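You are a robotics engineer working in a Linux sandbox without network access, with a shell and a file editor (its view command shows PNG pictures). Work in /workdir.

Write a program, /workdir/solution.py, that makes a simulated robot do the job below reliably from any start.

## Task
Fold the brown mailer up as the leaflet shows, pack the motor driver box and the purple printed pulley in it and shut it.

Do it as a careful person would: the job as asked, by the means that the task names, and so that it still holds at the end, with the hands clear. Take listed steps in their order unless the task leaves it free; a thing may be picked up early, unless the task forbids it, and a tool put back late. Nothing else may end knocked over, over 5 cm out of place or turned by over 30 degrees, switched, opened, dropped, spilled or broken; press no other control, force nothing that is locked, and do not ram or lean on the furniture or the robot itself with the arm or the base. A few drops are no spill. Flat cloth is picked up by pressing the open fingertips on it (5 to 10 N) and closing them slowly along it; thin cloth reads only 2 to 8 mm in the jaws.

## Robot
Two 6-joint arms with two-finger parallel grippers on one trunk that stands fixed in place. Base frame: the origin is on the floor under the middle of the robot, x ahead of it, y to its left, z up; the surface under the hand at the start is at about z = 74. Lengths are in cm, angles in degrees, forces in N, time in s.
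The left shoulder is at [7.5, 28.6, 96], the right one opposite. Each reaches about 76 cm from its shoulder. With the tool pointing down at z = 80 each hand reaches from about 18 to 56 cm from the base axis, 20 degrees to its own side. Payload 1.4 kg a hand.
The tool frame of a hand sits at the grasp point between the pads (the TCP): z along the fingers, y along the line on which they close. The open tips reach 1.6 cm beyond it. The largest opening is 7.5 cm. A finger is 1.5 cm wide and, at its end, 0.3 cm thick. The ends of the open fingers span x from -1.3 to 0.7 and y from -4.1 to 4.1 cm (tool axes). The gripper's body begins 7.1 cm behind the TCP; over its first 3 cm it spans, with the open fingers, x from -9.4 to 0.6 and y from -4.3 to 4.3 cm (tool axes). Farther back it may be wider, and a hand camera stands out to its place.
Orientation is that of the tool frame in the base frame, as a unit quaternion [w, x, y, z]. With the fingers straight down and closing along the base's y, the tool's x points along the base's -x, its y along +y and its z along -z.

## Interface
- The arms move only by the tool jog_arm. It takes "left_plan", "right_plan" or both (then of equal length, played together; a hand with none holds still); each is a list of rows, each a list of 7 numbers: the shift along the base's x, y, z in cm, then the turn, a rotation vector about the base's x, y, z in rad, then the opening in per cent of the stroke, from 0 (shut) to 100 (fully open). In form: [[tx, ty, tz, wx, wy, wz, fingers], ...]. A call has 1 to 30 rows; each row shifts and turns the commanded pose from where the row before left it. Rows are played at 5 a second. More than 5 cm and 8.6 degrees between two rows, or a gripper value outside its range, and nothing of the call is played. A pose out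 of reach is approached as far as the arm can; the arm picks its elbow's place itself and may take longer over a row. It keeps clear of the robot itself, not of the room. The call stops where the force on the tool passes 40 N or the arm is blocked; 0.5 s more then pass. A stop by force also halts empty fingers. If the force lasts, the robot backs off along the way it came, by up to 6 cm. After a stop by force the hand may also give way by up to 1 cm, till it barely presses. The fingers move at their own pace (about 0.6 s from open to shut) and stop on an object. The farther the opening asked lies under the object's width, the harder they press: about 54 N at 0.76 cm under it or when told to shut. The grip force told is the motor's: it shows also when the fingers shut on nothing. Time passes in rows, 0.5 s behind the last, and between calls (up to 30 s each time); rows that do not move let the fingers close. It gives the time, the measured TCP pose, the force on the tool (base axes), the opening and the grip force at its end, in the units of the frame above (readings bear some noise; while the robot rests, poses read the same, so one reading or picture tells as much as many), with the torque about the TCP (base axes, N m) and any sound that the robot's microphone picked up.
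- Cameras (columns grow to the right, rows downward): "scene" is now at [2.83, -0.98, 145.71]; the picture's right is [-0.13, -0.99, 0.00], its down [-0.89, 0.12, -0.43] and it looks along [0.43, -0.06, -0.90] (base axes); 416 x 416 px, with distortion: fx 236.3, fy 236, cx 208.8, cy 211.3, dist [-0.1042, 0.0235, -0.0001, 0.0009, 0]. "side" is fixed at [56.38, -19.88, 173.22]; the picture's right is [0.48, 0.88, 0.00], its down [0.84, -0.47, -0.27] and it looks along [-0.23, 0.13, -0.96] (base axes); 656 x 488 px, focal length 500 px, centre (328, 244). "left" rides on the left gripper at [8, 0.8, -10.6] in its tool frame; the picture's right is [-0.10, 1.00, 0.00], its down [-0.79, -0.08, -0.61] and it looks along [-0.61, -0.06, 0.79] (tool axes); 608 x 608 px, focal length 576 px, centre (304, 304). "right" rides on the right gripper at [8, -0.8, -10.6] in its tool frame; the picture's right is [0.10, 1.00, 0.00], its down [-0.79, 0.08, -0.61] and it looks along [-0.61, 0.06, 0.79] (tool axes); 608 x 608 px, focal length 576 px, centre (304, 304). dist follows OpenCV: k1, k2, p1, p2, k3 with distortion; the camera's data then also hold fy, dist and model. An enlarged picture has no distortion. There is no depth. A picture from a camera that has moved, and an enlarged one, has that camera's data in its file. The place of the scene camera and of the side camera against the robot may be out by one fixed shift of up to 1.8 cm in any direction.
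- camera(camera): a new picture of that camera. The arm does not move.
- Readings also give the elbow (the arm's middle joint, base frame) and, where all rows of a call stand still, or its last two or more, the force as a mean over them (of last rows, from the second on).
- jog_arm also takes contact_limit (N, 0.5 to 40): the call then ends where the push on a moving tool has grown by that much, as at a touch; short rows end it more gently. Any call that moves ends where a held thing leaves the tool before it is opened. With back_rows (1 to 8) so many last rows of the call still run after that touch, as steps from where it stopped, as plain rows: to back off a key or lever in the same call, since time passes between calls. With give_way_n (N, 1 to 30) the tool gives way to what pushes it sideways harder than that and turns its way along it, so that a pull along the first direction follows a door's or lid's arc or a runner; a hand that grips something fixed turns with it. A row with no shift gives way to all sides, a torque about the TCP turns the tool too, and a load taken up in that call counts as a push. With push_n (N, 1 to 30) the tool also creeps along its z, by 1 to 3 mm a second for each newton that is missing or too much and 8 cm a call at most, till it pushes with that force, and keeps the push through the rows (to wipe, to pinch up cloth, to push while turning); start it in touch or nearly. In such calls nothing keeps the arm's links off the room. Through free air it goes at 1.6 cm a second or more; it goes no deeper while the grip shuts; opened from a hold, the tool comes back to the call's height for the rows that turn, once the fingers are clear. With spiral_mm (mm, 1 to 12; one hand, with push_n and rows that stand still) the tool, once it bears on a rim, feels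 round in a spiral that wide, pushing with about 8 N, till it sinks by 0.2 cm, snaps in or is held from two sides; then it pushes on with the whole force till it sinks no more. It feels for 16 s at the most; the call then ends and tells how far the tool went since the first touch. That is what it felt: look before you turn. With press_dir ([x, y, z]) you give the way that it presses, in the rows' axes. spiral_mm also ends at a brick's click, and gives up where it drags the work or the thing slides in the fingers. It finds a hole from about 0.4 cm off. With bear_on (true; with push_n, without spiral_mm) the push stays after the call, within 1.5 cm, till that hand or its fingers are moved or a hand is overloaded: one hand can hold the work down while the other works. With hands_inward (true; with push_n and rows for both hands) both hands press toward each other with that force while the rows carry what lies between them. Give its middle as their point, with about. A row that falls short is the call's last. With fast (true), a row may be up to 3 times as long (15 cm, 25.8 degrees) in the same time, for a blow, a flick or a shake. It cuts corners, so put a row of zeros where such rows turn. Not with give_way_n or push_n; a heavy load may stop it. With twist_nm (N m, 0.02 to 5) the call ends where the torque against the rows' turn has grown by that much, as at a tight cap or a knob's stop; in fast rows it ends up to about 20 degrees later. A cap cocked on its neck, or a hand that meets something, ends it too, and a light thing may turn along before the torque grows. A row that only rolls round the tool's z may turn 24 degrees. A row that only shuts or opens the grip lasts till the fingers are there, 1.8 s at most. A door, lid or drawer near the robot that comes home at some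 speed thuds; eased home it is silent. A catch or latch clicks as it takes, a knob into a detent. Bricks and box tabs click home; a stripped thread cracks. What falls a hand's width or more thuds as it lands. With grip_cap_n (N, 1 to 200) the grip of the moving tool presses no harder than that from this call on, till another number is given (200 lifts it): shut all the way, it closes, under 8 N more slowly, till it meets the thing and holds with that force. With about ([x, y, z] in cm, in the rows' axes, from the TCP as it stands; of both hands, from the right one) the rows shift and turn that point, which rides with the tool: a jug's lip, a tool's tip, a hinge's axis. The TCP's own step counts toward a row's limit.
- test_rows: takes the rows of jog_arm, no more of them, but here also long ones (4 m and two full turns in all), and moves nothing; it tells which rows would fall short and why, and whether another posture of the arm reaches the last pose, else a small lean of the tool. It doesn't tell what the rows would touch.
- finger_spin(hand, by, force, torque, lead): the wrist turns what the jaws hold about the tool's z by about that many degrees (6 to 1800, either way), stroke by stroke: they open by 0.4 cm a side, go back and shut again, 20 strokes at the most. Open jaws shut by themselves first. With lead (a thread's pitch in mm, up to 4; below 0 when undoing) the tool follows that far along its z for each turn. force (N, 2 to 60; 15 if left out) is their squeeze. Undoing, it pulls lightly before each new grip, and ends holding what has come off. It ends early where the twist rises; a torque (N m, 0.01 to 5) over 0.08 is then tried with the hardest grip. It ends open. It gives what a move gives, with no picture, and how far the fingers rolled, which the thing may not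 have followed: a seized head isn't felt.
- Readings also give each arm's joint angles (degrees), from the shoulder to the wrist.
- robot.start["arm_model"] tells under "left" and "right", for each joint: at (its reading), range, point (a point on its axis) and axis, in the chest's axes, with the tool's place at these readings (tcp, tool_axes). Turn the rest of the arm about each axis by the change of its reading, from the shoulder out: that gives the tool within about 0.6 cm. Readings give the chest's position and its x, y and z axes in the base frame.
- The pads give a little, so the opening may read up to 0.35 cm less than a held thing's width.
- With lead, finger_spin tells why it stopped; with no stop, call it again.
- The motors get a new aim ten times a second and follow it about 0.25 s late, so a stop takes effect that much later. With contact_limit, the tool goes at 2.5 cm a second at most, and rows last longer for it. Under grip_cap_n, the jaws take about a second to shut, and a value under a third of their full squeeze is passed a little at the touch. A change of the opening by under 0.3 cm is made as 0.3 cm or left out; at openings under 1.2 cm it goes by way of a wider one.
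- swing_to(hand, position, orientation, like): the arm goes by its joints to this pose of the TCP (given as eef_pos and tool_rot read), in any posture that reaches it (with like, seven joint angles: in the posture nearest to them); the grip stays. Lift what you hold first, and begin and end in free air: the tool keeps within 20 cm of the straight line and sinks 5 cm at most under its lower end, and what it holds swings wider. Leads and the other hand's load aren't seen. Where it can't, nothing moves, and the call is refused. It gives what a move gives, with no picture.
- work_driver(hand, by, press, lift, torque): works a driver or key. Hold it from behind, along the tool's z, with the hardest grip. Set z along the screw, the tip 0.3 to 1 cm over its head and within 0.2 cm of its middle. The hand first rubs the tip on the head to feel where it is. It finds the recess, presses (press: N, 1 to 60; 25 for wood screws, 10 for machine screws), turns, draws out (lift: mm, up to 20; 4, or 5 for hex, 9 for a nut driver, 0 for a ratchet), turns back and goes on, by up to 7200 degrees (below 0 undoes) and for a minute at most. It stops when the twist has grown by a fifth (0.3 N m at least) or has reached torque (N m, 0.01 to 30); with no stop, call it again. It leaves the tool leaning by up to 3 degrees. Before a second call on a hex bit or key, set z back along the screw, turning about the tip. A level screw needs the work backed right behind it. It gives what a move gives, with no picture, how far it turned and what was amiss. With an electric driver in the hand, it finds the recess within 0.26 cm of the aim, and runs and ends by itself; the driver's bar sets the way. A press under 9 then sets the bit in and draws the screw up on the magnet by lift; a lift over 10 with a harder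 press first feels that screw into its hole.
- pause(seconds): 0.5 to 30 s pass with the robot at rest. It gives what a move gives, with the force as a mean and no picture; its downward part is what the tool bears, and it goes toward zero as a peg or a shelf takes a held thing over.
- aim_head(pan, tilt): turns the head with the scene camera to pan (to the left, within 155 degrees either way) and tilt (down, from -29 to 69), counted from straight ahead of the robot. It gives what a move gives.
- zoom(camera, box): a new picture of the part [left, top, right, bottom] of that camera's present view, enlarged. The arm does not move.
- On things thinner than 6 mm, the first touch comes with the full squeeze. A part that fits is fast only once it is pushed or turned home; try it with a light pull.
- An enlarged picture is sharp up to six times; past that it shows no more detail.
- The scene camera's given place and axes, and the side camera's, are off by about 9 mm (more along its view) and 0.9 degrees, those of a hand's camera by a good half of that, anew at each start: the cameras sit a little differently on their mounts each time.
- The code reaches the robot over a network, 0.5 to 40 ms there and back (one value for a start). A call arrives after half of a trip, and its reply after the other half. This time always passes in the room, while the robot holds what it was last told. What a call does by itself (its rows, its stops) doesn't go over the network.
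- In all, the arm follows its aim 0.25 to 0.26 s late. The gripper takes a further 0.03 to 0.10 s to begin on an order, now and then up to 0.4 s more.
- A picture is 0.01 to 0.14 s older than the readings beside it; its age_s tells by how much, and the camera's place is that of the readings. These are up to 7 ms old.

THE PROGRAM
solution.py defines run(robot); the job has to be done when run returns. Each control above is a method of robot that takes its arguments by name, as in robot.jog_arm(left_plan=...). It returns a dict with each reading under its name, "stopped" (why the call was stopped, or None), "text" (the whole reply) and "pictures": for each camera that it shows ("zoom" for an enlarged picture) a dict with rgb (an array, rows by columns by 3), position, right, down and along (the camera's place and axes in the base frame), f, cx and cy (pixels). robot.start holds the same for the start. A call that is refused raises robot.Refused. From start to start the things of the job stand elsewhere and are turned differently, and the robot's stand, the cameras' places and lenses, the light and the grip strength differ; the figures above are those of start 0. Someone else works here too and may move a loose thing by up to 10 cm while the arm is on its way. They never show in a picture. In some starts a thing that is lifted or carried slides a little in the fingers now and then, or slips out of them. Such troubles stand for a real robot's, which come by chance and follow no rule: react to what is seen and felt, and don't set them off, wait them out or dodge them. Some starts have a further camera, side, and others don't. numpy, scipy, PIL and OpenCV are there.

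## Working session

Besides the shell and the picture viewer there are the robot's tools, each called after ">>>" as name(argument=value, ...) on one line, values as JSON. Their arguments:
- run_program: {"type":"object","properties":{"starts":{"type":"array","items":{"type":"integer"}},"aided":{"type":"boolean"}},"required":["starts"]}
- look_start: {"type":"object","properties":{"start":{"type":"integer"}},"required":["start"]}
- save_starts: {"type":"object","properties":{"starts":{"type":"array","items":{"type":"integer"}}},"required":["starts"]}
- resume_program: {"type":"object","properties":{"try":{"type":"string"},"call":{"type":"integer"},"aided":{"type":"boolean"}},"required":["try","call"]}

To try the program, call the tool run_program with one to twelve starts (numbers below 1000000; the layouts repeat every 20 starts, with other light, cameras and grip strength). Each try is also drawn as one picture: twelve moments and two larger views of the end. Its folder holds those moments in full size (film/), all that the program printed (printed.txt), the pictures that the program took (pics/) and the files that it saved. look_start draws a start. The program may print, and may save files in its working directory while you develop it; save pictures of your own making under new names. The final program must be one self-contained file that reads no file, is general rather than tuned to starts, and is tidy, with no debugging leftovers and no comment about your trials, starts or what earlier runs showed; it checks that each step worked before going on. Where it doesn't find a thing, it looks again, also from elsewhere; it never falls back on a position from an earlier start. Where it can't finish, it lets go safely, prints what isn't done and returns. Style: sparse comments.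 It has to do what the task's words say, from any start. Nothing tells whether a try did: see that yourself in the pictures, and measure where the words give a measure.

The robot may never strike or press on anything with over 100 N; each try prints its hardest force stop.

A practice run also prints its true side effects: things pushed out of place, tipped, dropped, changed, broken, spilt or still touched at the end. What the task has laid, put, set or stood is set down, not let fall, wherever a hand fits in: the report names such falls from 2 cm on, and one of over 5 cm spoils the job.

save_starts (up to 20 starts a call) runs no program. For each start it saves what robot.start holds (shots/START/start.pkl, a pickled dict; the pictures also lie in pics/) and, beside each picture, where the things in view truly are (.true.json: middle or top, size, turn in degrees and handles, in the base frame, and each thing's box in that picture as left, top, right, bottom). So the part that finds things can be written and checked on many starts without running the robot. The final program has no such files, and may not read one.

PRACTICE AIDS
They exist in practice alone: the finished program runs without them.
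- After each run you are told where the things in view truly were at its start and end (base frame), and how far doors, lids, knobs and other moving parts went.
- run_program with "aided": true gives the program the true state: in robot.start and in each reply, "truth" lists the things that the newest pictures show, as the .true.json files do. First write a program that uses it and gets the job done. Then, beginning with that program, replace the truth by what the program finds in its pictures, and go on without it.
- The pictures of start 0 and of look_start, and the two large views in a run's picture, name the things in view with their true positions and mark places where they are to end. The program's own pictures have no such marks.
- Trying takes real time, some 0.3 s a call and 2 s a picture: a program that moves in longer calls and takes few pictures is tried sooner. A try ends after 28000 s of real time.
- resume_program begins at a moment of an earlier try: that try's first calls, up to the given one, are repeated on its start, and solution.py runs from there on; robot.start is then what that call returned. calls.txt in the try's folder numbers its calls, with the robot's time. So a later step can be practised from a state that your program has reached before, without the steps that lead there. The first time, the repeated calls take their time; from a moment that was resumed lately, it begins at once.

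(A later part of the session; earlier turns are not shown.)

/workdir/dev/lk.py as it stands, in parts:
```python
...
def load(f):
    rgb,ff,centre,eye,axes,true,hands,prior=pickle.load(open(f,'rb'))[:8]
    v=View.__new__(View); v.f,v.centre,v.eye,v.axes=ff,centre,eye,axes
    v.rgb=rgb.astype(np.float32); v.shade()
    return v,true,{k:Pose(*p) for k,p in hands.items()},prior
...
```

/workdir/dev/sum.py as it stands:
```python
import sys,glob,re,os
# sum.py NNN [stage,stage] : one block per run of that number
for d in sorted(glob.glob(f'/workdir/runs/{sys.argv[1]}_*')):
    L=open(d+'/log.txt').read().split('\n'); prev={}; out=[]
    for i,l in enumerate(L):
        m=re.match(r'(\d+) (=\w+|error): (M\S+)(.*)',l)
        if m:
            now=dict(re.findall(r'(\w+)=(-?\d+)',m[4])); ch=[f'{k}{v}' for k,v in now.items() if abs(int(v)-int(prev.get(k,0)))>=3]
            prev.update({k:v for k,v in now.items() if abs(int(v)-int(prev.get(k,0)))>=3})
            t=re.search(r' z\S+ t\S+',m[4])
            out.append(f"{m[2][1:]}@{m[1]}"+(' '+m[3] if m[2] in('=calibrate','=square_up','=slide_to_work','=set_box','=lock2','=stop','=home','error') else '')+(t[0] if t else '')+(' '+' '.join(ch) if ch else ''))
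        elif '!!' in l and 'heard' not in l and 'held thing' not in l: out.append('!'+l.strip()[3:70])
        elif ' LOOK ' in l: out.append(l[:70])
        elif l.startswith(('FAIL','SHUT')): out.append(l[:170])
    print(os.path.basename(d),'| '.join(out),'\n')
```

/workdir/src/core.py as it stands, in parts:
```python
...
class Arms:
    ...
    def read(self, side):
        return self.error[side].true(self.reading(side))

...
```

>>> run_program(starts=[5,6,7,9,11,13], aided=true)

```text
start 5: the program ran to its end; ended at 418 s after 274 calls; force stops 0; side effects: post box front is still touched; picture: runs/084_start5/film.png
truly, at the start (base frame, cm): brown mailer middle [35.8, 8.4, 74.1], turned -66.0 degrees; motor driver box middle [47.6, 39.5, 74.9], turned 67.0 degrees; brown mailer inside top [36.2, 8.5, 74.3], turned -66.0 degrees; purple printed pulley middle [51.0, -24.0, 74.8], turned 170.0 degrees; teal t-shirt middle [61.9, -42.0, 77.5], its own corners (two of the hem, then the upper outer ends) [[53.8, -41.6, 74.2], [61.4, -39.7, 74.1], [63.5, -51.9, 74.1], [55.8, -34.7, 74.3]], the middle of its top edge [71.1, -47.3, 74.2], 17% lying open; brown mailer left inner wall middle [28.3, 25.6, 74.1], turned to 0.0 degrees (shut 90.0, open 0.0); brown mailer left wall top middle [29.6, 22.6, 74.1], turned to 0.0 degrees (shut 90.0, open 0.0); brown mailer left outer wall middle [30.9, 19.6, 74.1], turned to -0.0 degrees (shut 90.0, open 0.0); brown mailer left back ear middle [38.8, 22.1, 74.1], turned to 0.0 degrees (shut 90.0, open 0.0); brown mailer left front ear middle [23.7, 15.5, 74.1], turned to -0.0 degrees (shut 90.0, open 0.0); brown mailer left lid wing middle [46.9, 24.5, 74.1], turned to 0.0 degrees (shut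 90.0, open 0.0); napkin middle [59.6, 53.8, 76.2], its own corners [[49.9, 55.8, 75.0], [54.1, 45.5, 74.1], [56.6, 46.9, 74.1], [70.3, 63.3, 74.1]], 23% lying open; brown mailer right inner wall middle [43.4, -8.9, 74.1], turned to 0.0 degrees (shut 90.0, open 0.0)
truly, at the end (base frame, cm): brown mailer middle [37.5, 7.2, 74.2], turned -88.0 degrees; motor driver box middle [47.6, 39.5, 74.9], turned 67.0 degrees; brown mailer inside top [37.9, 7.2, 74.3], turned -88.0 degrees; purple printed pulley middle [51.0, -24.0, 74.8], turned 170.0 degrees; brown mailer left inner wall middle [37.3, 17.5, 80.5], turned to 73.3 degrees (shut 90.0, open 0.0); brown mailer right front ear middle [32.4, -4.3, 77.0], turned to 1.2 degrees (shut 90.0, open 0.0); brown mailer left wall top middle [37.2, 20.2, 79.2], turned to 34.6 degrees (shut 90.0, open 0.0); brown mailer front wall middle [32.1, 7.0, 77.1], turned to 88.3 degrees (shut 90.0, open 0.0); brown mailer left front ear middle [34.2, 16.3, 77.0], turned to 85.2 degrees (shut 90.0, open 0.0); brown mailer left outer wall middle [37.2, 18.4, 76.5], turned to 51.9 degrees (shut 90.0, open 0.0); brown mailer right outer wall middle [37.9, -5.1, 74.2], turned to 0.7 degrees (shut 90.0, open 0.0); brown mailer left back ear middle [40.8, 16.7, 77.3], turned to 79.5 degrees (shut 90.0, open 0.0); brown mailer left lid wing middle [44.4, 17.7, 85.2], turned to 0.9 degrees (shut 90.0, open 0.0); brown mailer right wall top middle [38.0, -8.4, 74.2], turned to 1.2 degrees (shut 90.0, open 0.0); brown mailer right back ear middle [43.8, -4.0, 76.9], turned to -1.2 degrees (shut 90.0, open 0.0); brown mailer lid middle [44.7, 7.4, 85.2], turned to 1.1 degrees (shut 90.0, open 0.0)
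truly, parts that move: brown mailer left inner wall turns from 90 (shut) to 0 (open) degrees: 0 at the start, 0 to 123 on the way, 73.3 at the end; brown mailer left wall top turns from 90 (shut) to 0 (open) degrees: 0 at the start, 0 to 65 on the way, 34.6 at the end; brown mailer left outer wall turns from 90 (shut) to 0 (open) degrees: -0 at the start, -0.1 to 90.5 on the way, 51.9 at the end; brown mailer left back ear turns from 90 (shut) to 0 (open) degrees: 0 at the start, -7.5 to 155.3 on the way, 79.5 at the end; brown mailer left front ear turns from 90 (shut) to 0 (open) degrees: -0 at the start, -0 to 159.9 on the way, 85.2 at the end; brown mailer left lid wing turns from 90 (shut) to 0 (open) degrees: 0 at the start, -19.8 to 48.1 on the way, 0.9 at the end; brown mailer right inner wall turns from 90 (shut) to 0 (open) degrees: 0 at the start, 0 to 1.2 on the way, 0.4 at the end; brown mailer back wall turns from 90 (shut) to 0 (open) degrees: -0 at the start, -0 to 139.7 on the way, 80.6 at the end

start 6: the program ran to its end; ended at 222 s after 150 calls; force stops 0; side effects: none; picture: runs/084_start6/film.png
truly, at the start (base frame, cm): brown mailer middle [28.8, 10.2, 74.1], turned -84.0 degrees; motor driver box middle [44.9, 31.9, 74.9], turned -161.0 degrees; brown mailer inside top [29.2, 10.2, 74.3], turned -84.0 degrees; purple printed pulley middle [45.0, -22.1, 74.8], turned 141.0 degrees; brown mailer left back ear middle [35.7, 22.4, 74.1], turned to 0.0 degrees (shut 90.0, open 0.0); brown mailer left inner wall middle [26.7, 28.9, 74.1], turned to 0.0 degrees (shut 90.0, open 0.0); brown mailer left wall top middle [27.0, 25.7, 74.1], turned to 0.0 degrees (shut 90.0, open 0.0); brown mailer left outer wall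 middle [27.4, 22.4, 74.1], turned to -0.0 degrees (shut 90.0, open 0.0); brown mailer right outer wall middle [30.1, -2.0, 74.1], turned to -0.0 degrees (shut 90.0, open 0.0); brown mailer left lid wing middle [44.1, 22.3, 74.1], turned to 0.0 degrees (shut 90.0, open 0.0); brown mailer right wall top middle [30.5, -5.3, 74.1], turned to 0.0 degrees (shut 90.0, open 0.0); brown mailer right front ear middle [21.9, -2.0, 74.1], turned to -0.0 degrees (shut 90.0, open 0.0); brown mailer right inner wall middle [30.9, -8.5, 74.1], turned to 0.0 degrees (shut 90.0, open 0.0); brown mailer right back ear middle [38.2, -0.2, 74.1], turned to 0.0 degrees (shut 90.0, open 0.0); brown mailer front wall middle [20.5, 9.3, 74.1], turned to 0.0 degrees (shut 90.0, open 0.0); brown mailer left front ear middle [19.3, 20.6, 74.1], turned to -0.0 degrees (shut 90.0, open 0.0)
truly, at the end (base frame, cm): brown mailer middle [34.0, 3.2, 74.2], turned -87.0 degrees; motor driver box middle [44.9, 31.9, 74.9], turned -161.0 degrees; brown mailer inside top [34.4, 3.2, 74.3], turned -87.0 degrees; purple printed pulley middle [45.0, -22.1, 74.8], turned 141.0 degrees; brown mailer left lid wing middle [48.5, 14.2, 79.7], turned to 23.1 degrees (shut 90.0, open 0.0); brown mailer left back ear middle [41.3, 15.0, 75.3], turned to -0.1 degrees (shut 90.0, open 0.0); brown mailer left inner wall middle [32.9, 22.0, 74.2], turned to 0.0 degrees (shut 90.0, open 0.0); brown mailer left wall top middle [33.1, 18.7, 74.2], turned to 0.0 degrees (shut 90.0, open 0.0); brown mailer left outer wall middle [33.3, 15.4, 74.2], turned to 0.3 degrees (shut 90.0, open 0.0); brown mailer lid middle [49.5, 4.1, 78.9], turned to 3.0 degrees (shut 90.0, open 0.0); brown mailer tuck flap middle [56.4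, 4.5, 82.4], turned to 0.1 degrees (shut 90.0, open 0.0); brown mailer back wall middle [42.1, 3.6, 75.3], turned to 23.7 degrees (shut 90.0, open 0.0); brown mailer left front ear middle [25.1, 14.0, 74.2], turned to 0.0 degrees (shut 90.0, open 0.0); mailer leaflet middle [68.9, 8.6, 87.3], turned -87.0 degrees; brown mailer right inner wall middle [35.1, -15.6, 74.1], turned to 0.1 degrees (shut 90.0, open 0.0); brown mailer right lid wing middle [50.1, -6.3, 78.9], turned to 0.1 degrees (shut 90.0, open 0.0)
truly, parts that move: brown mailer left back ear turns from 90 (shut) to 0 (open) degrees: 0 at the start, -0.1 to 0 on the way, -0.1 at the end; brown mailer left inner wall turns from 90 (shut) to 0 (open) degrees: 0 at the start, 0 to 0 on the way, 0 at the end; brown mailer left wall top turns from 90 (shut) to 0 (open) degrees: 0 at the start, 0 to 0.1 on the way, 0 at the end; brown mailer left outer wall turns from 90 (shut) to 0 (open) degrees: -0 at the start, -0 to 0.3 on the way, 0.3 at the end; brown mailer right outer wall turns from 90 (shut) to 0 (open) degrees: -0 at the start, -0.1 to 2.1 on the way, -0 at the end; brown mailer left lid wing turns from 90 (shut) to 0 (open) degrees: 0 at the start, 0 to 47.1 on the way, 23.1 at the end; brown mailer right wall top turns from 90 (shut) to 0 (open) degrees: 0 at the start, -0.1 to 0.1 on the way, -0.1 at the end; brown mailer right front ear turns from 90 (shut) to 0 (open) degrees: -0 at the start, -0 to 1.9 on the way, 1.2 at the end

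start 7: the program ran to its end; ended at 529 s after 371 calls; force stops 0; side effects: post box back is still touched; post box flap is still touched; picture: runs/084_start7/film.png
truly, at the start (base frame, cm): brown mailer middle [36.4, 7.1, 74.1], turned -90.0 degrees; motor driver box middle [51.8, 38.2, 74.9], turned -108.0 degrees; brown mailer inside top [36.8, 7.1, 74.3], turned -90.0 degrees; purple printed pulley middle [47.6, -22.8, 74.8], turned -163.0 degrees; teal t-shirt middle [61.9, -42.0, 77.5], its own corners (two of the hem, then the upper outer ends) [[53.8, -41.6, 74.2], [61.4, -39.7, 74.1], [63.5, -51.9, 74.1], [55.8, -34.7, 74.3]], the middle of its top edge [71.1, -47.3, 74.2], 17% lying open; napkin middle [59.6, 53.8, 76.2], its own corners [[49.9, 55.8, 75.0], [54.1, 45.5, 74.1], [56.6, 46.9, 74.1], [70.3, 63.3, 74.1]], 23% lying open; brown mailer left inner wall middle [36.4, 25.9, 74.1], turned to 0.0 degrees (shut 90.0, open 0.0); brown mailer left wall top middle [36.4, 22.7, 74.1], turned to 0.0 degrees (shut 90.0, open 0.0); brown mailer right inner wall middle [36.4, -11.7, 74.1], turned to 0.0 degrees (shut 90.0, open 0.0); brown mailer left outer wall middle [36.4, 19.4, 74.1], turned to -0.0 degrees (shut 90.0, open 0.0); brown mailer right wall top middle [36.4, -8.5, 74.1], turned to 0.0 degrees (shut 90.0, open 0.0); brown mailer left front ear middle [28.2, 18.5, 74.1], turned to -0.0 degrees (shut 90.0, open 0.0)
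truly, at the end (base frame, cm): brown mailer middle [33.8, 1.2, 74.2], turned -89.0 degrees; motor driver box middle [34.9, 4.5, 75.2], turned -179.0 degrees; brown mailer inside top [34.2, 1.2, 74.3], turned -89.0 degrees; purple printed pulley middle [34.4, -2.6, 75.2], turned -178.0 degrees; brown mailer back wall middle [39.1, 1.3, 77.1], turned to 90.5 degrees (shut 90.0, open 0.0); brown mailer tuck flap middle [35.1, 1.3, 90.8], turned to 74.5 degrees (shut 90.0, open 0.0); brown mailer right lid wing middle [36.4, -7.0, 85.0], turned to 86.8 degrees (shut 90.0, open 0.0); brown mailer lid middle [38.4, 1.3, 85.3], turned to 7.5 degrees (shut 90.0, open 0.0); brown mailer right back ear middle [36.9, -7.7, 77.0], turned to 89.5 degrees (shut 90.0, open 0.0); brown mailer left back ear middle [36.6, 10.3, 76.9], turned to 89.5 degrees (shut 90.0, open 0.0); brown mailer right inner wall middle [33.9, -7.4, 77.3], turned to 98.7 degrees (shut 90.0, open 0.0); brown mailer right wall top middle [33.9, -7.8, 80.2], turned to 80.5 degrees (shut 90.0, open 0.0); brown mailer right outer wall middle [33.9, -8.1, 77.2], turned to 89.6 degrees (shut 90.0, open 0.0); brown mailer left inner wall middle [33.6, 9.9, 77.3], turned to 100.1 degrees (shut 90.0, open 0.0); brown mailer left outer wall middle [33.6, 10.6, 77.1], turned to 89.6 degrees (shut 90.0, open 0.0); brown mailer left wall top middle [33.6, 10.2, 80.1], turned to 79.0 degrees (shut 90.0, open 0.0)
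truly, parts that move: brown mailer left inner wall turns from 90 (shut) to 0 (open) degrees: 0 at the start, 0 to 111.6 on the way, 100.1 at the end; brown mailer left wall top turns from 90 (shut) to 0 (open) degrees: 0 at the start, 0 to 92.3 on the way, 79 at the end; brown mailer right inner wall turns from 90 (shut) to 0 (open) degrees: 0 at the start, 0 to 117.9 on the way, 98.7 at the end; brown mailer left outer wall turns from 90 (shut) to 0 (open) degrees: -0 at the start, -0.1 to 90.4 on the way, 89.6 at the end; brown mailer right wall top turns from 90 (shut) to 0 (open) degrees: 0 at the start, -0.2 to 99.5 on the way, 80.5 at the end; brown mailer left front ear turns from 90 (shut) to 0 (open) degrees: -0 at the start, -0 to 162.9 on the way, 89.5 at the end; brown mailer left back ear turns from 90 (shut) to 0 (open) degrees: 0 at the start, -56.2 to 153.8 on the way, 89.5 at the end; brown mailer front wall turns from 90 (shut) to 0 (open) degrees: 0 at the start, 0 to 89.9 on the way, 89.1 at the end

start 9: the program ran to its end; ended at 580 s after 409 calls; force stops 0; side effects: none; picture: runs/084_start9/film.png
truly, at the start (base frame, cm): brown mailer middle [37.4, -7.9, 74.1], turned -98.0 degrees; motor driver box middle [46.5, 25.0, 74.9], turned 36.0 degrees; brown mailer inside top [37.8, -8.0, 74.3], turned -98.0 degrees; purple printed pulley middle [48.5, -33.8, 74.8], turned 150.0 degrees; brown mailer right inner wall middle [34.9, -26.6, 74.1], turned to 0.0 degrees (shut 90.0, open 0.0); brown mailer right wall top middle [35.3, -23.4, 74.1], turned to 0.0 degrees (shut 90.0, open 0.0); brown mailer left front ear middle [30.9, 4.4, 74.1], turned to -0.0 degrees (shut 90.0, open 0.0); brown mailer right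 outer wall middle [35.8, -20.1, 74.1], turned to -0.0 degrees (shut 90.0, open 0.0); brown mailer left wall top middle [39.6, 7.5, 74.1], turned to 0.0 degrees (shut 90.0, open 0.0); brown mailer left inner wall middle [40.0, 10.7, 74.1], turned to 0.0 degrees (shut 90.0, open 0.0); brown mailer left outer wall middle [39.1, 4.3, 74.1], turned to -0.0 degrees (shut 90.0, open 0.0); brown mailer right back ear middle [44.0, -20.3, 74.1], turned to 0.0 degrees (shut 90.0, open 0.0); brown mailer right front ear middle [27.8, -18.1, 74.1], turned to -0.0 degrees (shut 90.0, open 0.0); brown mailer front wall middle [29.2, -6.8, 74.1], turned to 0.0 degrees (shut 90.0, open 0.0); brown mailer left back ear middle [47.1, 2.2, 74.1], turned to 0.0 degrees (shut 90.0, open 0.0); brown mailer right lid wing middle [52.5, -20.5, 74.1], turned to 0.0 degrees (shut 90.0, open 0.0)
truly, at the end (base frame, cm): brown mailer middle [34.2, 0.5, 74.1], turned -88.0 degrees; motor driver box middle [35.2, 4.0, 75.2], turned 1.0 degrees; brown mailer inside top [34.6, 0.5, 74.3], turned -88.0 degrees; brown mailer right wall top middle [34.4, -8.5, 80.1], turned to 77.5 degrees (shut 90.0, open 0.0); brown mailer left wall top middle [33.9, 9.5, 80.1], turned to 80.5 degrees (shut 90.0, open 0.0); brown mailer right front ear middle [31.4, -8.6, 77.0], turned to 89.5 degrees (shut 90.0, open 0.0); brown mailer right outer wall middle [34.4, -8.8, 77.1], turned to 89.7 degrees (shut 90.0, open 0.0); brown mailer left front ear middle [30.8, 9.4, 77.0], turned to 89.5 degrees (shut 90.0, open 0.0); brown mailer left outer wall middle [33.9, 9.8, 77.1], turned to 89.6 degrees (shut 90.0, open 0.0); brown mailer right inner wall middle [34.4, -8.1, 77.3], turned to 101.6 degrees (shut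 90.0, open 0.0); brown mailer right lid wing middle [34.5, -7.7, 77.7], turned to 89.0 degrees (shut 90.0, open 0.0); brown mailer left inner wall middle [33.9, 9.1, 77.3], turned to 98.7 degrees (shut 90.0, open 0.0); brown mailer left lid wing middle [34.0, 8.7, 77.7], turned to 89.0 degrees (shut 90.0, open 0.0); brown mailer right back ear middle [37.4, -8.4, 76.9], turned to 89.5 degrees (shut 90.0, open 0.0); brown mailer left back ear middle [36.9, 9.6, 76.9], turned to 89.5 degrees (shut 90.0, open 0.0); napkin middle [59.6, 43.8, 76.2], its own corners [[49.9, 45.8, 75.0], [54.1, 35.5, 74.1], [56.6, 37.0, 74.1], [70.3, 53.4, 74.1]], 23% lying open
truly, parts that move: brown mailer right inner wall turns from 90 (shut) to 0 (open) degrees: 0 at the start, 0 to 112.8 on the way, 101.6 at the end; brown mailer right wall top turns from 90 (shut) to 0 (open) degrees: 0 at the start, 0 to 89.5 on the way, 77.5 at the end; brown mailer left front ear turns from 90 (shut) to 0 (open) degrees: -0 at the start, -0 to 165.5 on the way, 89.5 at the end; brown mailer right outer wall turns from 90 (shut) to 0 (open) degrees: -0 at the start, -0.1 to 90.4 on the way, 89.7 at the end; brown mailer left wall top turns from 90 (shut) to 0 (open) degrees: 0 at the start, -0.2 to 99.5 on the way, 80.5 at the end; brown mailer left inner wall turns from 90 (shut) to 0 (open) degrees: 0 at the start, 0 to 110.6 on the way, 98.7 at the end; brown mailer left outer wall turns from 90 (shut) to 0 (open) degrees: -0 at the start, -0 to 90.4 on the way, 89.6 at the end; brown mailer right back ear turns from 90 (shut) to 0 (open) degrees: 0 at the start, -47 to 154.5 on the way, 89.5 at the end

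start 11: the program ran to its end; ended at 612 s after 433 calls; force stops 0; side effects: post box lid is still touched; post box flap is still touched; picture: runs/084_start11/film.png
truly, at the start (base frame, cm): brown mailer middle [36.9, -3.9, 74.1], turned -88.0 degrees; motor driver box middle [46.5, 21.1, 74.9], turned -7.0 degrees; brown mailer inside top [37.3, -3.9, 74.3], turned -88.0 degrees; purple printed pulley middle [51.3, -31.1, 74.8], turned 153.0 degrees; teal t-shirt middle [61.9, -52.0, 77.5], its own corners (two of the hem, then the upper outer ends) [[53.8, -51.6, 74.2], [61.4, -49.7, 74.1], [63.5, -61.9, 74.1], [55.8, -44.7, 74.3]], the middle of its top edge [71.1, -57.3, 74.2], 17% lying open; brown mailer left inner wall middle [36.4, 14.9, 74.1], turned to 0.0 degrees (shut 90.0, open 0.0); napkin middle [59.6, 43.8, 76.2], its own corners [[49.9, 45.8, 75.0], [54.1, 35.5, 74.1], [56.6, 36.9, 74.1], [70.3, 53.3, 74.1]], 23% lying open; brown mailer right inner wall middle [37.5, -22.7, 74.1], turned to 0.0 degrees (shut 90.0, open 0.0); brown mailer left wall top middle [36.5, 11.7, 74.1], turned to 0.0 degrees (shut 90.0, open 0.0); brown mailer right wall top middle [37.4, -19.5, 74.1], turned to 0.0 degrees (shut 90.0, open 0.0); brown mailer left outer wall middle [36.6, 8.4, 74.1], turned to -0.0 degrees (shut 90.0, open 0.0); brown mailer left front ear middle [28.4, 7.2, 74.1], turned to -0.0 degrees (shut 90.0, open 0.0); brown mailer right outer wall middle [37.3, -16.2, 74.1], turned to -0.0 degrees (shut 90.0, open 0.0); brown mailer right front ear middle [29.1, -15.5, 74.1], turned to -0.0 degrees (shut 90.0, open 0.0)
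truly, at the end (base frame, cm): brown mailer middle [27.1, 1.2, 74.2], turned -91.0 degrees; motor driver box middle [28.2, 5.0, 75.2], turned -1.0 degrees; brown mailer inside top [27.5, 1.2, 74.3], turned -91.0 degrees; purple printed pulley middle [27.9, -2.2, 75.2], turned 151.0 degrees; brown mailer lid middle [29.9, 1.2, 84.7], turned to 26.7 degrees (shut 90.0, open 0.0); brown mailer tuck flap middle [24.8, 1.3, 88.9], turned to 69.8 degrees (shut 90.0, open 0.0); brown mailer left lid wing middle [28.0, 9.4, 83.7], turned to 89.7 degrees (shut 90.0, open 0.0); brown mailer right lid wing middle [28.0, -7.8, 83.8], turned to 68.6 degrees (shut 90.0, open 0.0); brown mailer back wall middle [32.4, 1.2, 77.1], turned to 91.3 degrees (shut 90.0, open 0.0); brown mailer front wall middle [21.7, 1.3, 77.1], turned to 89.8 degrees (shut 90.0, open 0.0); brown mailer right wall top middle [27.0, -7.8, 80.0], turned to 95.9 degrees (shut 90.0, open 0.0); brown mailer left wall top middle [27.2, 10.2, 80.1], turned to 79.8 degrees (shut 90.0, open 0.0); brown mailer left inner wall middle [27.2, 9.9, 77.3], turned to 99.4 degrees (shut 90.0, open 0.0); brown mailer right inner wall middle [27.0, -7.5, 77.1], turned to 84.3 degrees (shut 90.0, open 0.0); brown mailer right outer wall middle [27.0, -8.1, 77.1], turned to 89.5 degrees (shut 90.0, open 0.0); brown mailer left outer wall middle [27.2, 10.6, 77.1], turned to 89.6 degrees (shut 90.0, open 0.0)
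truly, parts that move: brown mailer left inner wall turns from 90 (shut) to 0 (open) degrees: 0 at the start, 0 to 111.1 on the way, 99.4 at the end; brown mailer right inner wall turns from 90 (shut) to 0 (open) degrees: 0 at the start, -0.1 to 111.3 on the way, 84.3 at the end; brown mailer left wall top turns from 90 (shut) to 0 (open) degrees: 0 at the start, -0.1 to 99.5 on the way, 79.8 at the end; brown mailer right wall top turns from 90 (shut) to 0 (open) degrees: 0 at the start, 0 to 97.5 on the way, 95.9 at the end; brown mailer left outer wall turns from 90 (shut) to 0 (open) degrees: -0 at the start, -0 to 90.5 on the way, 89.6 at the end; brown mailer left front ear turns from 90 (shut) to 0 (open) degrees: -0 at the start, -0 to 161.6 on the way, 89.5 at the end; brown mailer right outer wall turns from 90 (shut) to 0 (open) degrees: -0 at the start, -0.1 to 90.4 on the way, 89.5 at the end; brown mailer right front ear turns from 90 (shut) to 0 (open) degrees: -0 at the start, -0 to 161.2 on the way, 89.5 at the end

start 13: the program ran to its end; ended at 614 s after 434 calls; force stops 0; side effects: none; picture: runs/084_start13/film.png
truly, at the start (base frame, cm): brown mailer middle [36.7, -3.3, 74.1], turned -75.0 degrees; motor driver box middle [48.5, 26.4, 74.9], turned -156.0 degrees; brown mailer inside top [37.1, -3.2, 74.3], turned -75.0 degrees; purple printed pulley middle [49.4, -30.6, 74.8], turned 177.0 degrees; brown mailer left outer wall middle [33.7, 8.6, 74.1], turned to -0.0 degrees (shut 90.0, open 0.0); brown mailer left wall top middle [32.8, 11.8, 74.1], turned to 0.0 degrees (shut 90.0, open 0.0); brown mailer right front ear middle [31.7, -16.4, 74.1], turned to -0.0 degrees (shut 90.0, open 0.0); brown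 mailer left inner wall middle [32.0, 14.9, 74.1], turned to 0.0 degrees (shut 90.0, open 0.0); brown mailer left front ear middle [25.9, 5.6, 74.1], turned to -0.0 degrees (shut 90.0, open 0.0); brown mailer front wall middle [28.7, -5.4, 74.1], turned to 0.0 degrees (shut 90.0, open 0.0); brown mailer right outer wall middle [39.8, -15.2, 74.1], turned to -0.0 degrees (shut 90.0, open 0.0); brown mailer left back ear middle [41.8, 9.7, 74.1], turned to 0.0 degrees (shut 90.0, open 0.0); brown mailer right wall top middle [40.7, -18.4, 74.1], turned to 0.0 degrees (shut 90.0, open 0.0); brown mailer right inner wall middle [41.5, -21.5, 74.1], turned to 0.0 degrees (shut 90.0, open 0.0); brown mailer back wall middle [44.8, -1.2, 74.1], turned to -0.0 degrees (shut 90.0, open 0.0); brown mailer right back ear middle [47.5, -12.3, 74.1], turned to 0.0 degrees (shut 90.0, open 0.0)
truly, at the end (base frame, cm): brown mailer middle [35.7, -0.7, 74.1], turned -90.0 degrees; motor driver box middle [36.6, 3.0, 75.2], turned 178.0 degrees; brown mailer inside top [36.1, -0.7, 74.3], turned -90.0 degrees; purple printed pulley middle [36.2, -4.1, 75.1], turned 177.0 degrees; brown mailer right wall top middle [35.6, -9.7, 80.1], turned to 79.6 degrees (shut 90.0, open 0.0); brown mailer right outer wall middle [35.6, -10.1, 77.1], turned to 89.6 degrees (shut 90.0, open 0.0); brown mailer left wall top middle [35.7, 8.3, 80.1], turned to 80.5 degrees (shut 90.0, open 0.0); brown mailer right inner wall middle [35.6, -9.4, 77.3], turned to 99.6 degrees (shut 90.0, open 0.0); brown mailer right lid wing middle [35.7, -8.8, 77.7], turned to 93.4 degrees (shut 90.0, open 0.0); brown mailer left front ear middle [32.6, 8.3, 77.0], turned to 89.5 degrees (shut 90.0, open 0.0);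 brown mailer left outer wall middle [35.7, 8.6, 77.1], turned to 89.6 degrees (shut 90.0, open 0.0); brown mailer right back ear middle [38.6, -9.7, 76.9], turned to 89.5 degrees (shut 90.0, open 0.0); brown mailer left inner wall middle [35.7, 7.9, 77.3], turned to 98.7 degrees (shut 90.0, open 0.0); brown mailer left lid wing middle [35.8, 7.5, 77.7], turned to 89.0 degrees (shut 90.0, open 0.0); napkin middle [59.6, 48.8, 76.2], its own corners [[49.9, 50.8, 75.0], [54.1, 40.5, 74.1], [56.6, 41.9, 74.1], [70.3, 58.3, 74.1]], 23% lying open; brown mailer left back ear middle [38.7, 8.3, 76.9], turned to 89.5 degrees (shut 90.0, open 0.0)
truly, parts that move: brown mailer left outer wall turns from 90 (shut) to 0 (open) degrees: -0 at the start, -0 to 90.4 on the way, 89.6 at the end; brown mailer left wall top turns from 90 (shut) to 0 (open) degrees: 0 at the start, -0.1 to 99.5 on the way, 80.5 at the end; brown mailer right front ear turns from 90 (shut) to 0 (open) degrees: -0 at the start, -0 to 162.7 on the way, 89.5 at the end; brown mailer left inner wall turns from 90 (shut) to 0 (open) degrees: 0 at the start, 0 to 111.5 on the way, 98.7 at the end; brown mailer left front ear turns from 90 (shut) to 0 (open) degrees: -0 at the start, -0 to 163.7 on the way, 89.5 at the end; brown mailer front wall turns from 90 (shut) to 0 (open) degrees: 0 at the start, 0 to 89.4 on the way, 89.1 at the end; brown mailer right outer wall turns from 90 (shut) to 0 (open) degrees: -0 at the start, -0.2 to 90.4 on the way, 89.6 at the end; brown mailer left back ear turns from 90 (shut) to 0 (open) degrees: 0 at the start, -54.8 to 157.1 on the way, 89.5 at the end
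```

```bash
cd /workdir/dev; python3 - <<'E'
s=open('sum.py').read()
s=s.replace("out.append(f\"{m[2][1:]}@{m[1]}\"","ch=[c for c in ch if not re.match('[LR](be|fe|inner|outer|top)',c)]; out.append(f\"{m[2][1:]}@{m[1]}\"")
s=s.replace("for d in sorted(glob.glob(f'/workdir/runs/{sys.argv[1]}_*')):","for d in sorted(g for a in sys.argv[1:] for g in glob.glob(f'/workdir/runs/{a}'+('' if '_' in a else '_*'))):")
open('sum.py','w').write(s)
E
python3 sum.py 084 | cut -c1-1000; sed -n '/CK slide_to/,/CK raise_back/p' ../runs/084_start5/log.txt | cut -c1-190 | head -22
```

```text
084_start11 calibrate@55 M36.9,-3.9,2| choose_lane@62| square_up@87 M30.6,-5.1,1| take_wing@108 Rwing48| slide_to_work@118 M34.5,-4.1,-2 back29 Rwing36| raise_back@138 back91| raise_front@156 back84 front88| set_box@160 M37.1,-5.0,0| ears1@178 back81| nudge1@183 back91| raise1@193 back85| lock1@205 back88| change_hands@216| ears2@234| raise2@244| lock2@273 M38.7,-5.5,-1| pack1@303| pack2@327| wing1@350 Lwing90| wing2@373 Rwing70| stop@379 M34.5,-0.2,0| tuck@388 tuck38| 410 LOOK is_shut d2.0 y0 q0.62 lid47/13 tuck88/44 Rwing88/76 Rtop80/95| 425 LOOK is_shut d1.6 y0 q0.67 lid45/13 tuck88/45 Rwing88/71 Rtop80/95| !433 ["left OOR: row 2 (row 2: the arm would meet the robot's body; | FAIL close22 shut154 fold_tuck133 Failed('an arm was stopped: out of reach') 

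084_start13 calibrate@53 M36.7,-3.3,15| choose_lane@60| square_up@73 M32.1,-2.5,6| take_wing@134 Rwing48| slide_to_work@144 M35.1,-1.0,-3 back28 Rwing37| raise_back@164 back91| raise_front@182 back82 front88| set_box@186 M37.9,-1.8,-1| ears1@204| nudge1@209 back91| raise1@219 back87| lock1@231| change_hands@242| ears2@260| raise2@270| lock2@286 M39.2,-2.1,0| pack1@316| pack2@340| wing1@363 back90 Lwing88| wing2@391 Rwing94| stop@397 M35.5,-0.4,-1| tuck@406 tuck38| close@429 lid91 tuck88| SHUT True| home@434 M35.7,-0.7,0 

084_start5 calibrate@51 M35.8,8.4,24| choose_lane@58| square_up@83 M30.4,7.2,5| take_wing@105 Lwing48| slide_to_work@115 M34.5,6.3,4 back28 Lwing24| raise_back@136 back80| raise_front@154 front88| set_box@158 M36.9,7.6,3| ears1@176 back72| nudge1@181 back80 lid5| raise1@191 back77| FAIL lock110 lock_side160 Failed("the left side wall's tabs did not lock") 

084_start6 !21 ["left OOR: row 4 (row 4: the arm would meet the robot's body; s| !46 ["right OOR: row 5 (row 5: the arm would meet the robot's body; | !56 ['right OOR: row 1 (row 1: joint 4 at its end (1 is at the shoul| calibrate@58 M28.8,10.2,6| choose_lane@65| square_up@78 M28.3,5.5,3| take_wing@98 Lwing47| slide_to_work@108 M34.0,3.1,3 back26 Lwing23 lid4| FAIL raise_back160 Failed('the back wall would not stand') 

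084_start7 calibrate@49 M36.4,7.1,0| choose_lane@56| square_up@69 M31.3,7.5,1| take_wing@91 Lwing48| slide_to_work@101 M34.5,6.3,4 back29 Lwing24| raise_back@121 back91| raise_front@139 back85 front87| set_box@143 M37.2,7.4,2| ears1@161 back80| nudge1@166 back91| raise1@176 back84| lock1@199 back88| change_hands@210| ears2@228| raise2@238| lock2@261 M38.3,7.8,1| pack1@291| pack2@315| wing1@338 front90 Rwing87| wing2@361 Lwing90| stop@367 M33.8,0.7,1| !371 ['right OOR: row 16 (row 16: joint 4 at its end (1 is at the sh| FAIL tuck21 bend_tuck108 crease_tuck100 Failed('an arm was stopped: out of reach') 

084_start9 !52 ['right OOR: row 2 (row 2: joint 4 at its end (1 is at the shoul| calibrate@54 M37.4,-7.9,-8| choose_lane@61| square_up@74 M30.8,-5.3,-1| take_wing@95 Rwing49| slide_to_work@105 M34.7,-3.2,-2 back29 Rwing24| raise_back@125 back89| raise_front@143 back86 front88| set_box@147 M36.9,-4.4,1| ears1@165 back78| nudge1@170 back90| raise1@180 back83| lock1@204| change_hands@215 back88| ears2@233| raise2@243| lock2@265 M38.1,-4.7,2| pack1@295| pack2@319| wing1@342 Lwing88| wing2@365 Rwing88| stop@371 M33.9,0.7,1 back91| tuck@380 tuck38| close@404 lid91 tuck88| SHUT True| home@409 M34.2,0.5,2 

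CK slide_to_work call 115 clock 155 real 23
117 look hold d0.1 y0 q0.93
118 hold14: | r -0.1,-18.8,0.3 e3.2,2.3,2.7 r6,-6,1 F2,0,14 w7.5 f+/T-0.1 f+/Rinner*@0 f-/T-0.1 f-/Rinner*@0
119 look hold d0.1 y0 q0.93
120 press_135: | l 22.6,17.3,5.6 e-0.1,0.0,0.2 r-0,-0,-0 F-4,-1,1 w0.0 
121 press_136: M34.5,6.3,4 z1.1 t5 back=82 lid=8 Router=2 | l 6.8,5.7,18.1 e0.8,0.3,-0.1 r0,-2,1 F5,0,0 w0.0 f+/tuck*@1 f-/tuck*@2
122 press_137: M34.5,6.3,4 back=114 Router=-0 | l -0.5,5.0,12.2 e0.8,-0.0,0.9 r-1,-2,0 F3,1,2 w0.0 f+/lid*@0 f-/lid*@0
123 press_138: back=130 lid=2 | l 1.8,3.3,4.8 e0.3,0.2,0.9 r-0,-1,0 F-5,2,5 w0.0 f+/back*@0 f+/lid0.1@0 f-/back*@-0 f-/lid*@0
124 press_140: back=136 | l 2.3,3.2,3.3 e2.7,-1.1,1.6 r-3,-6,0 F2,-0,4 w0.0 f+/back*@0 f-/back*@0 f-/lid0.3@1
125 press_140: Lbe=-4 Rbe=-4 | l 2.6,3.4,2.6 e4.2,-1.9,2.3 r-5,-9,-0 F4,-0,7 w0.0 f+/back*@0 f-/back*@0
126 press_140: back=138 | l 2.9,3.4,2.2 e5.3,-2.4,2.6 r-6,-11,-0 F4,1,10 w0.0 f+/back*@0 f-/back*@1
127 press_140: Lbe=-7 Rbe=-7 | l 3.1,3.4,1.9 e6.1,-2.9,3.0 r-7,-13,-0 F3,-0,11 w0.0 f+/back*@0 f-/back*@1
128 press_140: | l 3.3,3.5,1.6 e6.9,-3.3,3.2 r-7,-14,-0 F5,-1,12 w0.0 f+/back*@0 f-/back*@1
129 press_140: | l 3.4,3.7,1.2 e7.8,-3.9,3.5 r-9,-17,-1 F5,-1,14 w0.0 f+/back*@0 f-/back*@1
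130 press_140: | l 3.7,3.7,0.9 e8.8,-4.6,3.8 r-10,-19,-1 F6,-0,16 w0.0 f+/back*@1 f-/back*@1
131 press_144: M32.4,6.2,10 back=80 Lbe=-1 Rbe=-1 | l 15.0,15.8,17.4 e-0.1,0.1,0.0 r0,-0,0 F-5,-1,-1 w0.0 
132 releas19: | r -0.3,-18.7,4.1 e-0.1,0.1,-0.2 r0,0,0 F4,-0,-2 w7.5 
134 look raise_back d0.1 y-0 q0.83 Lbear-29/-1 Rbear-29/-1
135 look raise_back d0.1 y-0 q0.82 Lbear-29/-1 Rbear-29/-1
136 =raise_back: M32.4,6.2,10 back=80 Lwing=24 
CK raise_back call 136 clock 193 real 46
```

```bash
cd /workdir/runs; for s in 7 9 11; do sed -n '/CK slide_to/,/CK raise_back/p' 084_start$s/log.txt | grep press_1 | sed -n '4,11p' | sed -E 's/ [LR]be=\S+//g; s/ w0.0.*//' | cut -c1-120; echo; done; sed -n '/CK slide_to/,$p' 084_start6/log.txt | cut -c1-170 | head -14
```

```text
109 press_138: back=132 lid=1 | l 1.7,3.0,4.7 e0.0,0.1,0.8 r-0,-0,0 F-4,3,6
110 press_140: back=140 | l 1.0,3.0,4.1 e1.4,-1.3,2.4 r-3,-3,0 F-1,1,15
111 press_140: back=145 | l 0.7,3.0,3.7 e2.3,-2.1,3.4 r-5,-5,1 F-1,0,19
112 press_140: back=148 | l 0.5,3.0,3.4 e2.8,-2.6,3.9 r-6,-6,0 F-2,4,22
113 press_140: back=150 | l 0.2,3.2,3.0 e3.2,-3.0,4.2 r-7,-7,0 F-0,0,25
114 press_140: back=152 | l -0.1,3.3,2.6 e3.6,-3.4,4.3 r-8,-7,0 F-2,-0,26
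115 press_140: back=158 | l -0.3,3.4,2.0 e4.1,-4.1,4.3 r-9,-8,0 F1,-0,27
116 press_144: back=91 | l 11.2,17.0,17.4 e-0.4,0.1,0.1 r0,-0,0 F-5,-2,-1

113 press_138: back=130 lid=2 | r 1.7,-3.2,4.9 e0.2,-0.1,1.0 r1,-2,-0 F-4,-4,3
114 press_140: back=138 | r 1.0,-3.1,4.3 e1.4,1.3,2.7 r4,-4,0 F-0,1,10
115 press_140: back=143 | r 0.6,-3.1,3.9 e2.3,2.2,3.7 r6,-6,0 F1,1,16
116 press_140: back=146 | r 0.4,-3.1,3.5 e2.8,2.8,4.2 r7,-7,0 F-0,-0,20
117 press_140: back=149 | r 0.2,-3.2,3.3 e3.3,3.3,4.7 r8,-8,0 F-1,-1,23
118 press_140: back=151 | r -0.0,-3.4,2.9 e3.7,3.7,4.9 r9,-8,0 F-1,-0,24
119 press_140: back=155 | r -0.4,-3.5,2.3 e4.2,4.3,5.0 r10,-9,0 F-2,-1,26
120 press_144: M34.6,-3.2,-2 back=89 | r 11.0,-17.1,17.7 e-0.5,-0.1,0.4 r-1,-1,0 F-4,1,2

126 press_138: back=129 lid=1 | r 1.7,-2.9,4.8 e0.2,0.0,0.8 r0,-1,-0 F-5,-4,7
127 press_140: back=140 | r 0.9,-3.0,4.0 e1.4,1.3,2.4 r3,-3,-0 F-4,-2,12
128 press_140: back=144 | r 0.6,-3.1,3.6 e2.3,2.2,3.4 r5,-5,-0 F0,-1,19
129 press_140: back=147 | r 0.4,-3.1,3.3 e2.9,2.8,4.0 r6,-6,-0 F-1,-1,21
130 press_140: back=150 | r 0.2,-3.1,3.1 e3.4,3.3,4.4 r7,-7,-0 F-1,-2,25
131 press_140: back=152 | r -0.1,-3.3,2.7 e3.7,3.7,4.6 r9,-7,-0 F-0,-1,27
132 press_140: back=158 | r -0.5,-3.4,2.0 e4.2,4.4,4.6 r10,-8,-0 F-1,1,27
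133 press_144: back=91 | r 11.3,-17.0,17.4 e-0.1,-0.0,0.0 r0,0,-0 F-5,2,-1

CK slide_to_work call 108 clock 133 real 25
110 look hold d0.2 y0 q0.90 lid-2/4
111 hold14: | r -0.8,-18.9,0.3 e2.5,1.8,2.5 r5,-6,1 F1,0,13 w7.5 f+/T-0.1 f+/Rinner*@0 f-/T-0.1 f-/Rinner*@0
112 look hold d0.2 y0 q0.91 lid-3/4
113 press_135: | l 22.5,17.3,6.4 e-0.1,0.1,0.3 r-0,0,-0 F-0,-0,-0 w0.0 
114 press_136: back=23 | l 6.1,5.7,18.0 e0.1,0.3,-0.2 r1,1,0 F6,-0,-1 w0.0 
115 press_137: | l -1.4,5.4,11.4 e0.0,0.2,0.1 r0,1,-0 F2,0,0 w0.0 
116 press_138: | l 1.2,3.5,4.1 e-0.2,0.3,0.1 r1,1,1 F-3,3,1 w0.0 
117 press_140: | l -0.5,4.8,1.8 e0.1,0.2,0.3 r0,-0,0 F4,-2,-1 w0.0 
118 press_144: | l 11.3,17.3,17.5 e-0.0,0.2,0.2 r1,1,0 F-6,-1,-1 w0.0 
119 releas19: M34.0,3.2,3 | r -1.0,-18.8,4.5 e-0.2,0.1,0.2 r1,-0,0 F0,0,-2 w7.5 
121 look raise_back d0.2 y-0 q0.88 Lbear-29/-0 Rbear-29/0
122 look raise_back d0.2 y-0 q0.89 Lbear-29/-0 Rbear-29/0
124 look hold d0.2 y-0 q0.88 Lbear-29/-0 Rbear-29/0
```

```bash
cd /workdir/runs; sed -n '/CK slide_to/,$p' 084_start6/log.txt | cut -c1-150 | sed -n '15,40p' | grep -E 'press_13[5-7]|look'; python3 - <<'E'
import pickle,sys
sys.path[:0]=['/workdir/src']
from core import *
f=open('084_start6/jog.pkl','rb'); pickle.load(f)
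while True:
    n,kw,r=pickle.load(f)
    if n in(113,114):
        rows=np.array(kw['left_plan']); print(n,len(rows),r['left_eef_pos']); print(np.cumsum(rows[:,:3],0).round(1).tolist())
    if n>114: break
E
```

```text
126 look hold d0.2 y-0 q0.87 Lbear-29/-0 Rbear-29/0
127 press_135: | l 23.1,17.2,4.3 e-0.0,0.2,0.1 r0,1,-0 F-7,-1,1 w0.0 
128 press_136: | l 6.2,5.5,18.2 e0.2,0.2,0.1 r0,0,0 F2,-1,-0 w0.0 
129 press_137: | l -1.3,5.3,11.4 e0.1,0.3,0.1 r-0,1,0 F6,-1,-1 w0.0 
135 look raise_back d0.2 y-0 q0.89 Lbear-29/-0 Rbear-29/0
136 look raise_back d0.2 y-0 q0.88 Lbear-29/-0 Rbear-29/0
138 look hold d0.2 y-0 q0.88 Lbear-29/-0 Rbear-29/0
140 look hold d0.2 y-0 q0.87 Lbear-29/-0 Rbear-29/0
141 press_135: | l 23.0,17.1,4.5 e-0.1,0.1,0.2 r0,0,-0 F1,2,-0 w0.0 
142 press_136: | l 6.1,5.6,18.0 e0.2,0.3,-0.1 r0,1,0 F6,0,-0 w0.0 
143 press_137: | l -1.3,5.4,11.4 e0.1,0.4,0.1 r-0,1,0 F2,1,1 w0.0 
149 look raise_back d0.2 y-0 q0.89 Lbear-29/-0 Rbear-29/0
150 look raise_back d0.2 y-0 q0.88 Lbear-29/-0 Rbear-29/0
113 6 [55.1, 23.6, 81.62]
[[1.3, 0.4, -0.7], [2.5, 0.7, -1.4], [3.8, 1.1, -2.1], [5.1, 1.5, -2.8], [6.3, 1.8, -3.5], [7.6, 2.2, -4.2]]
114 14 [39.94, 11.13, 93.63]
[[0.2, -2.3, -0.1], [0.4, -4.6, -0.1], [0.5, -6.9, -0.2], [0.7, -9.3, -0.3], [0.9, -11.6, -0.3], [-0.3, -11.6, 1.9], [-1.5, -11.7, 4.1], [-2.7, -11.8, 6.3], [-4.6, -11.9, 7.9], [-6.6, -12.1, 9.4], [-8.5, -12.2, 11.0], [-10.8, -12.4, 11.5], [-13.1, -12.5, 12.0], [-15.3, -12.7, 12.4]]
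```

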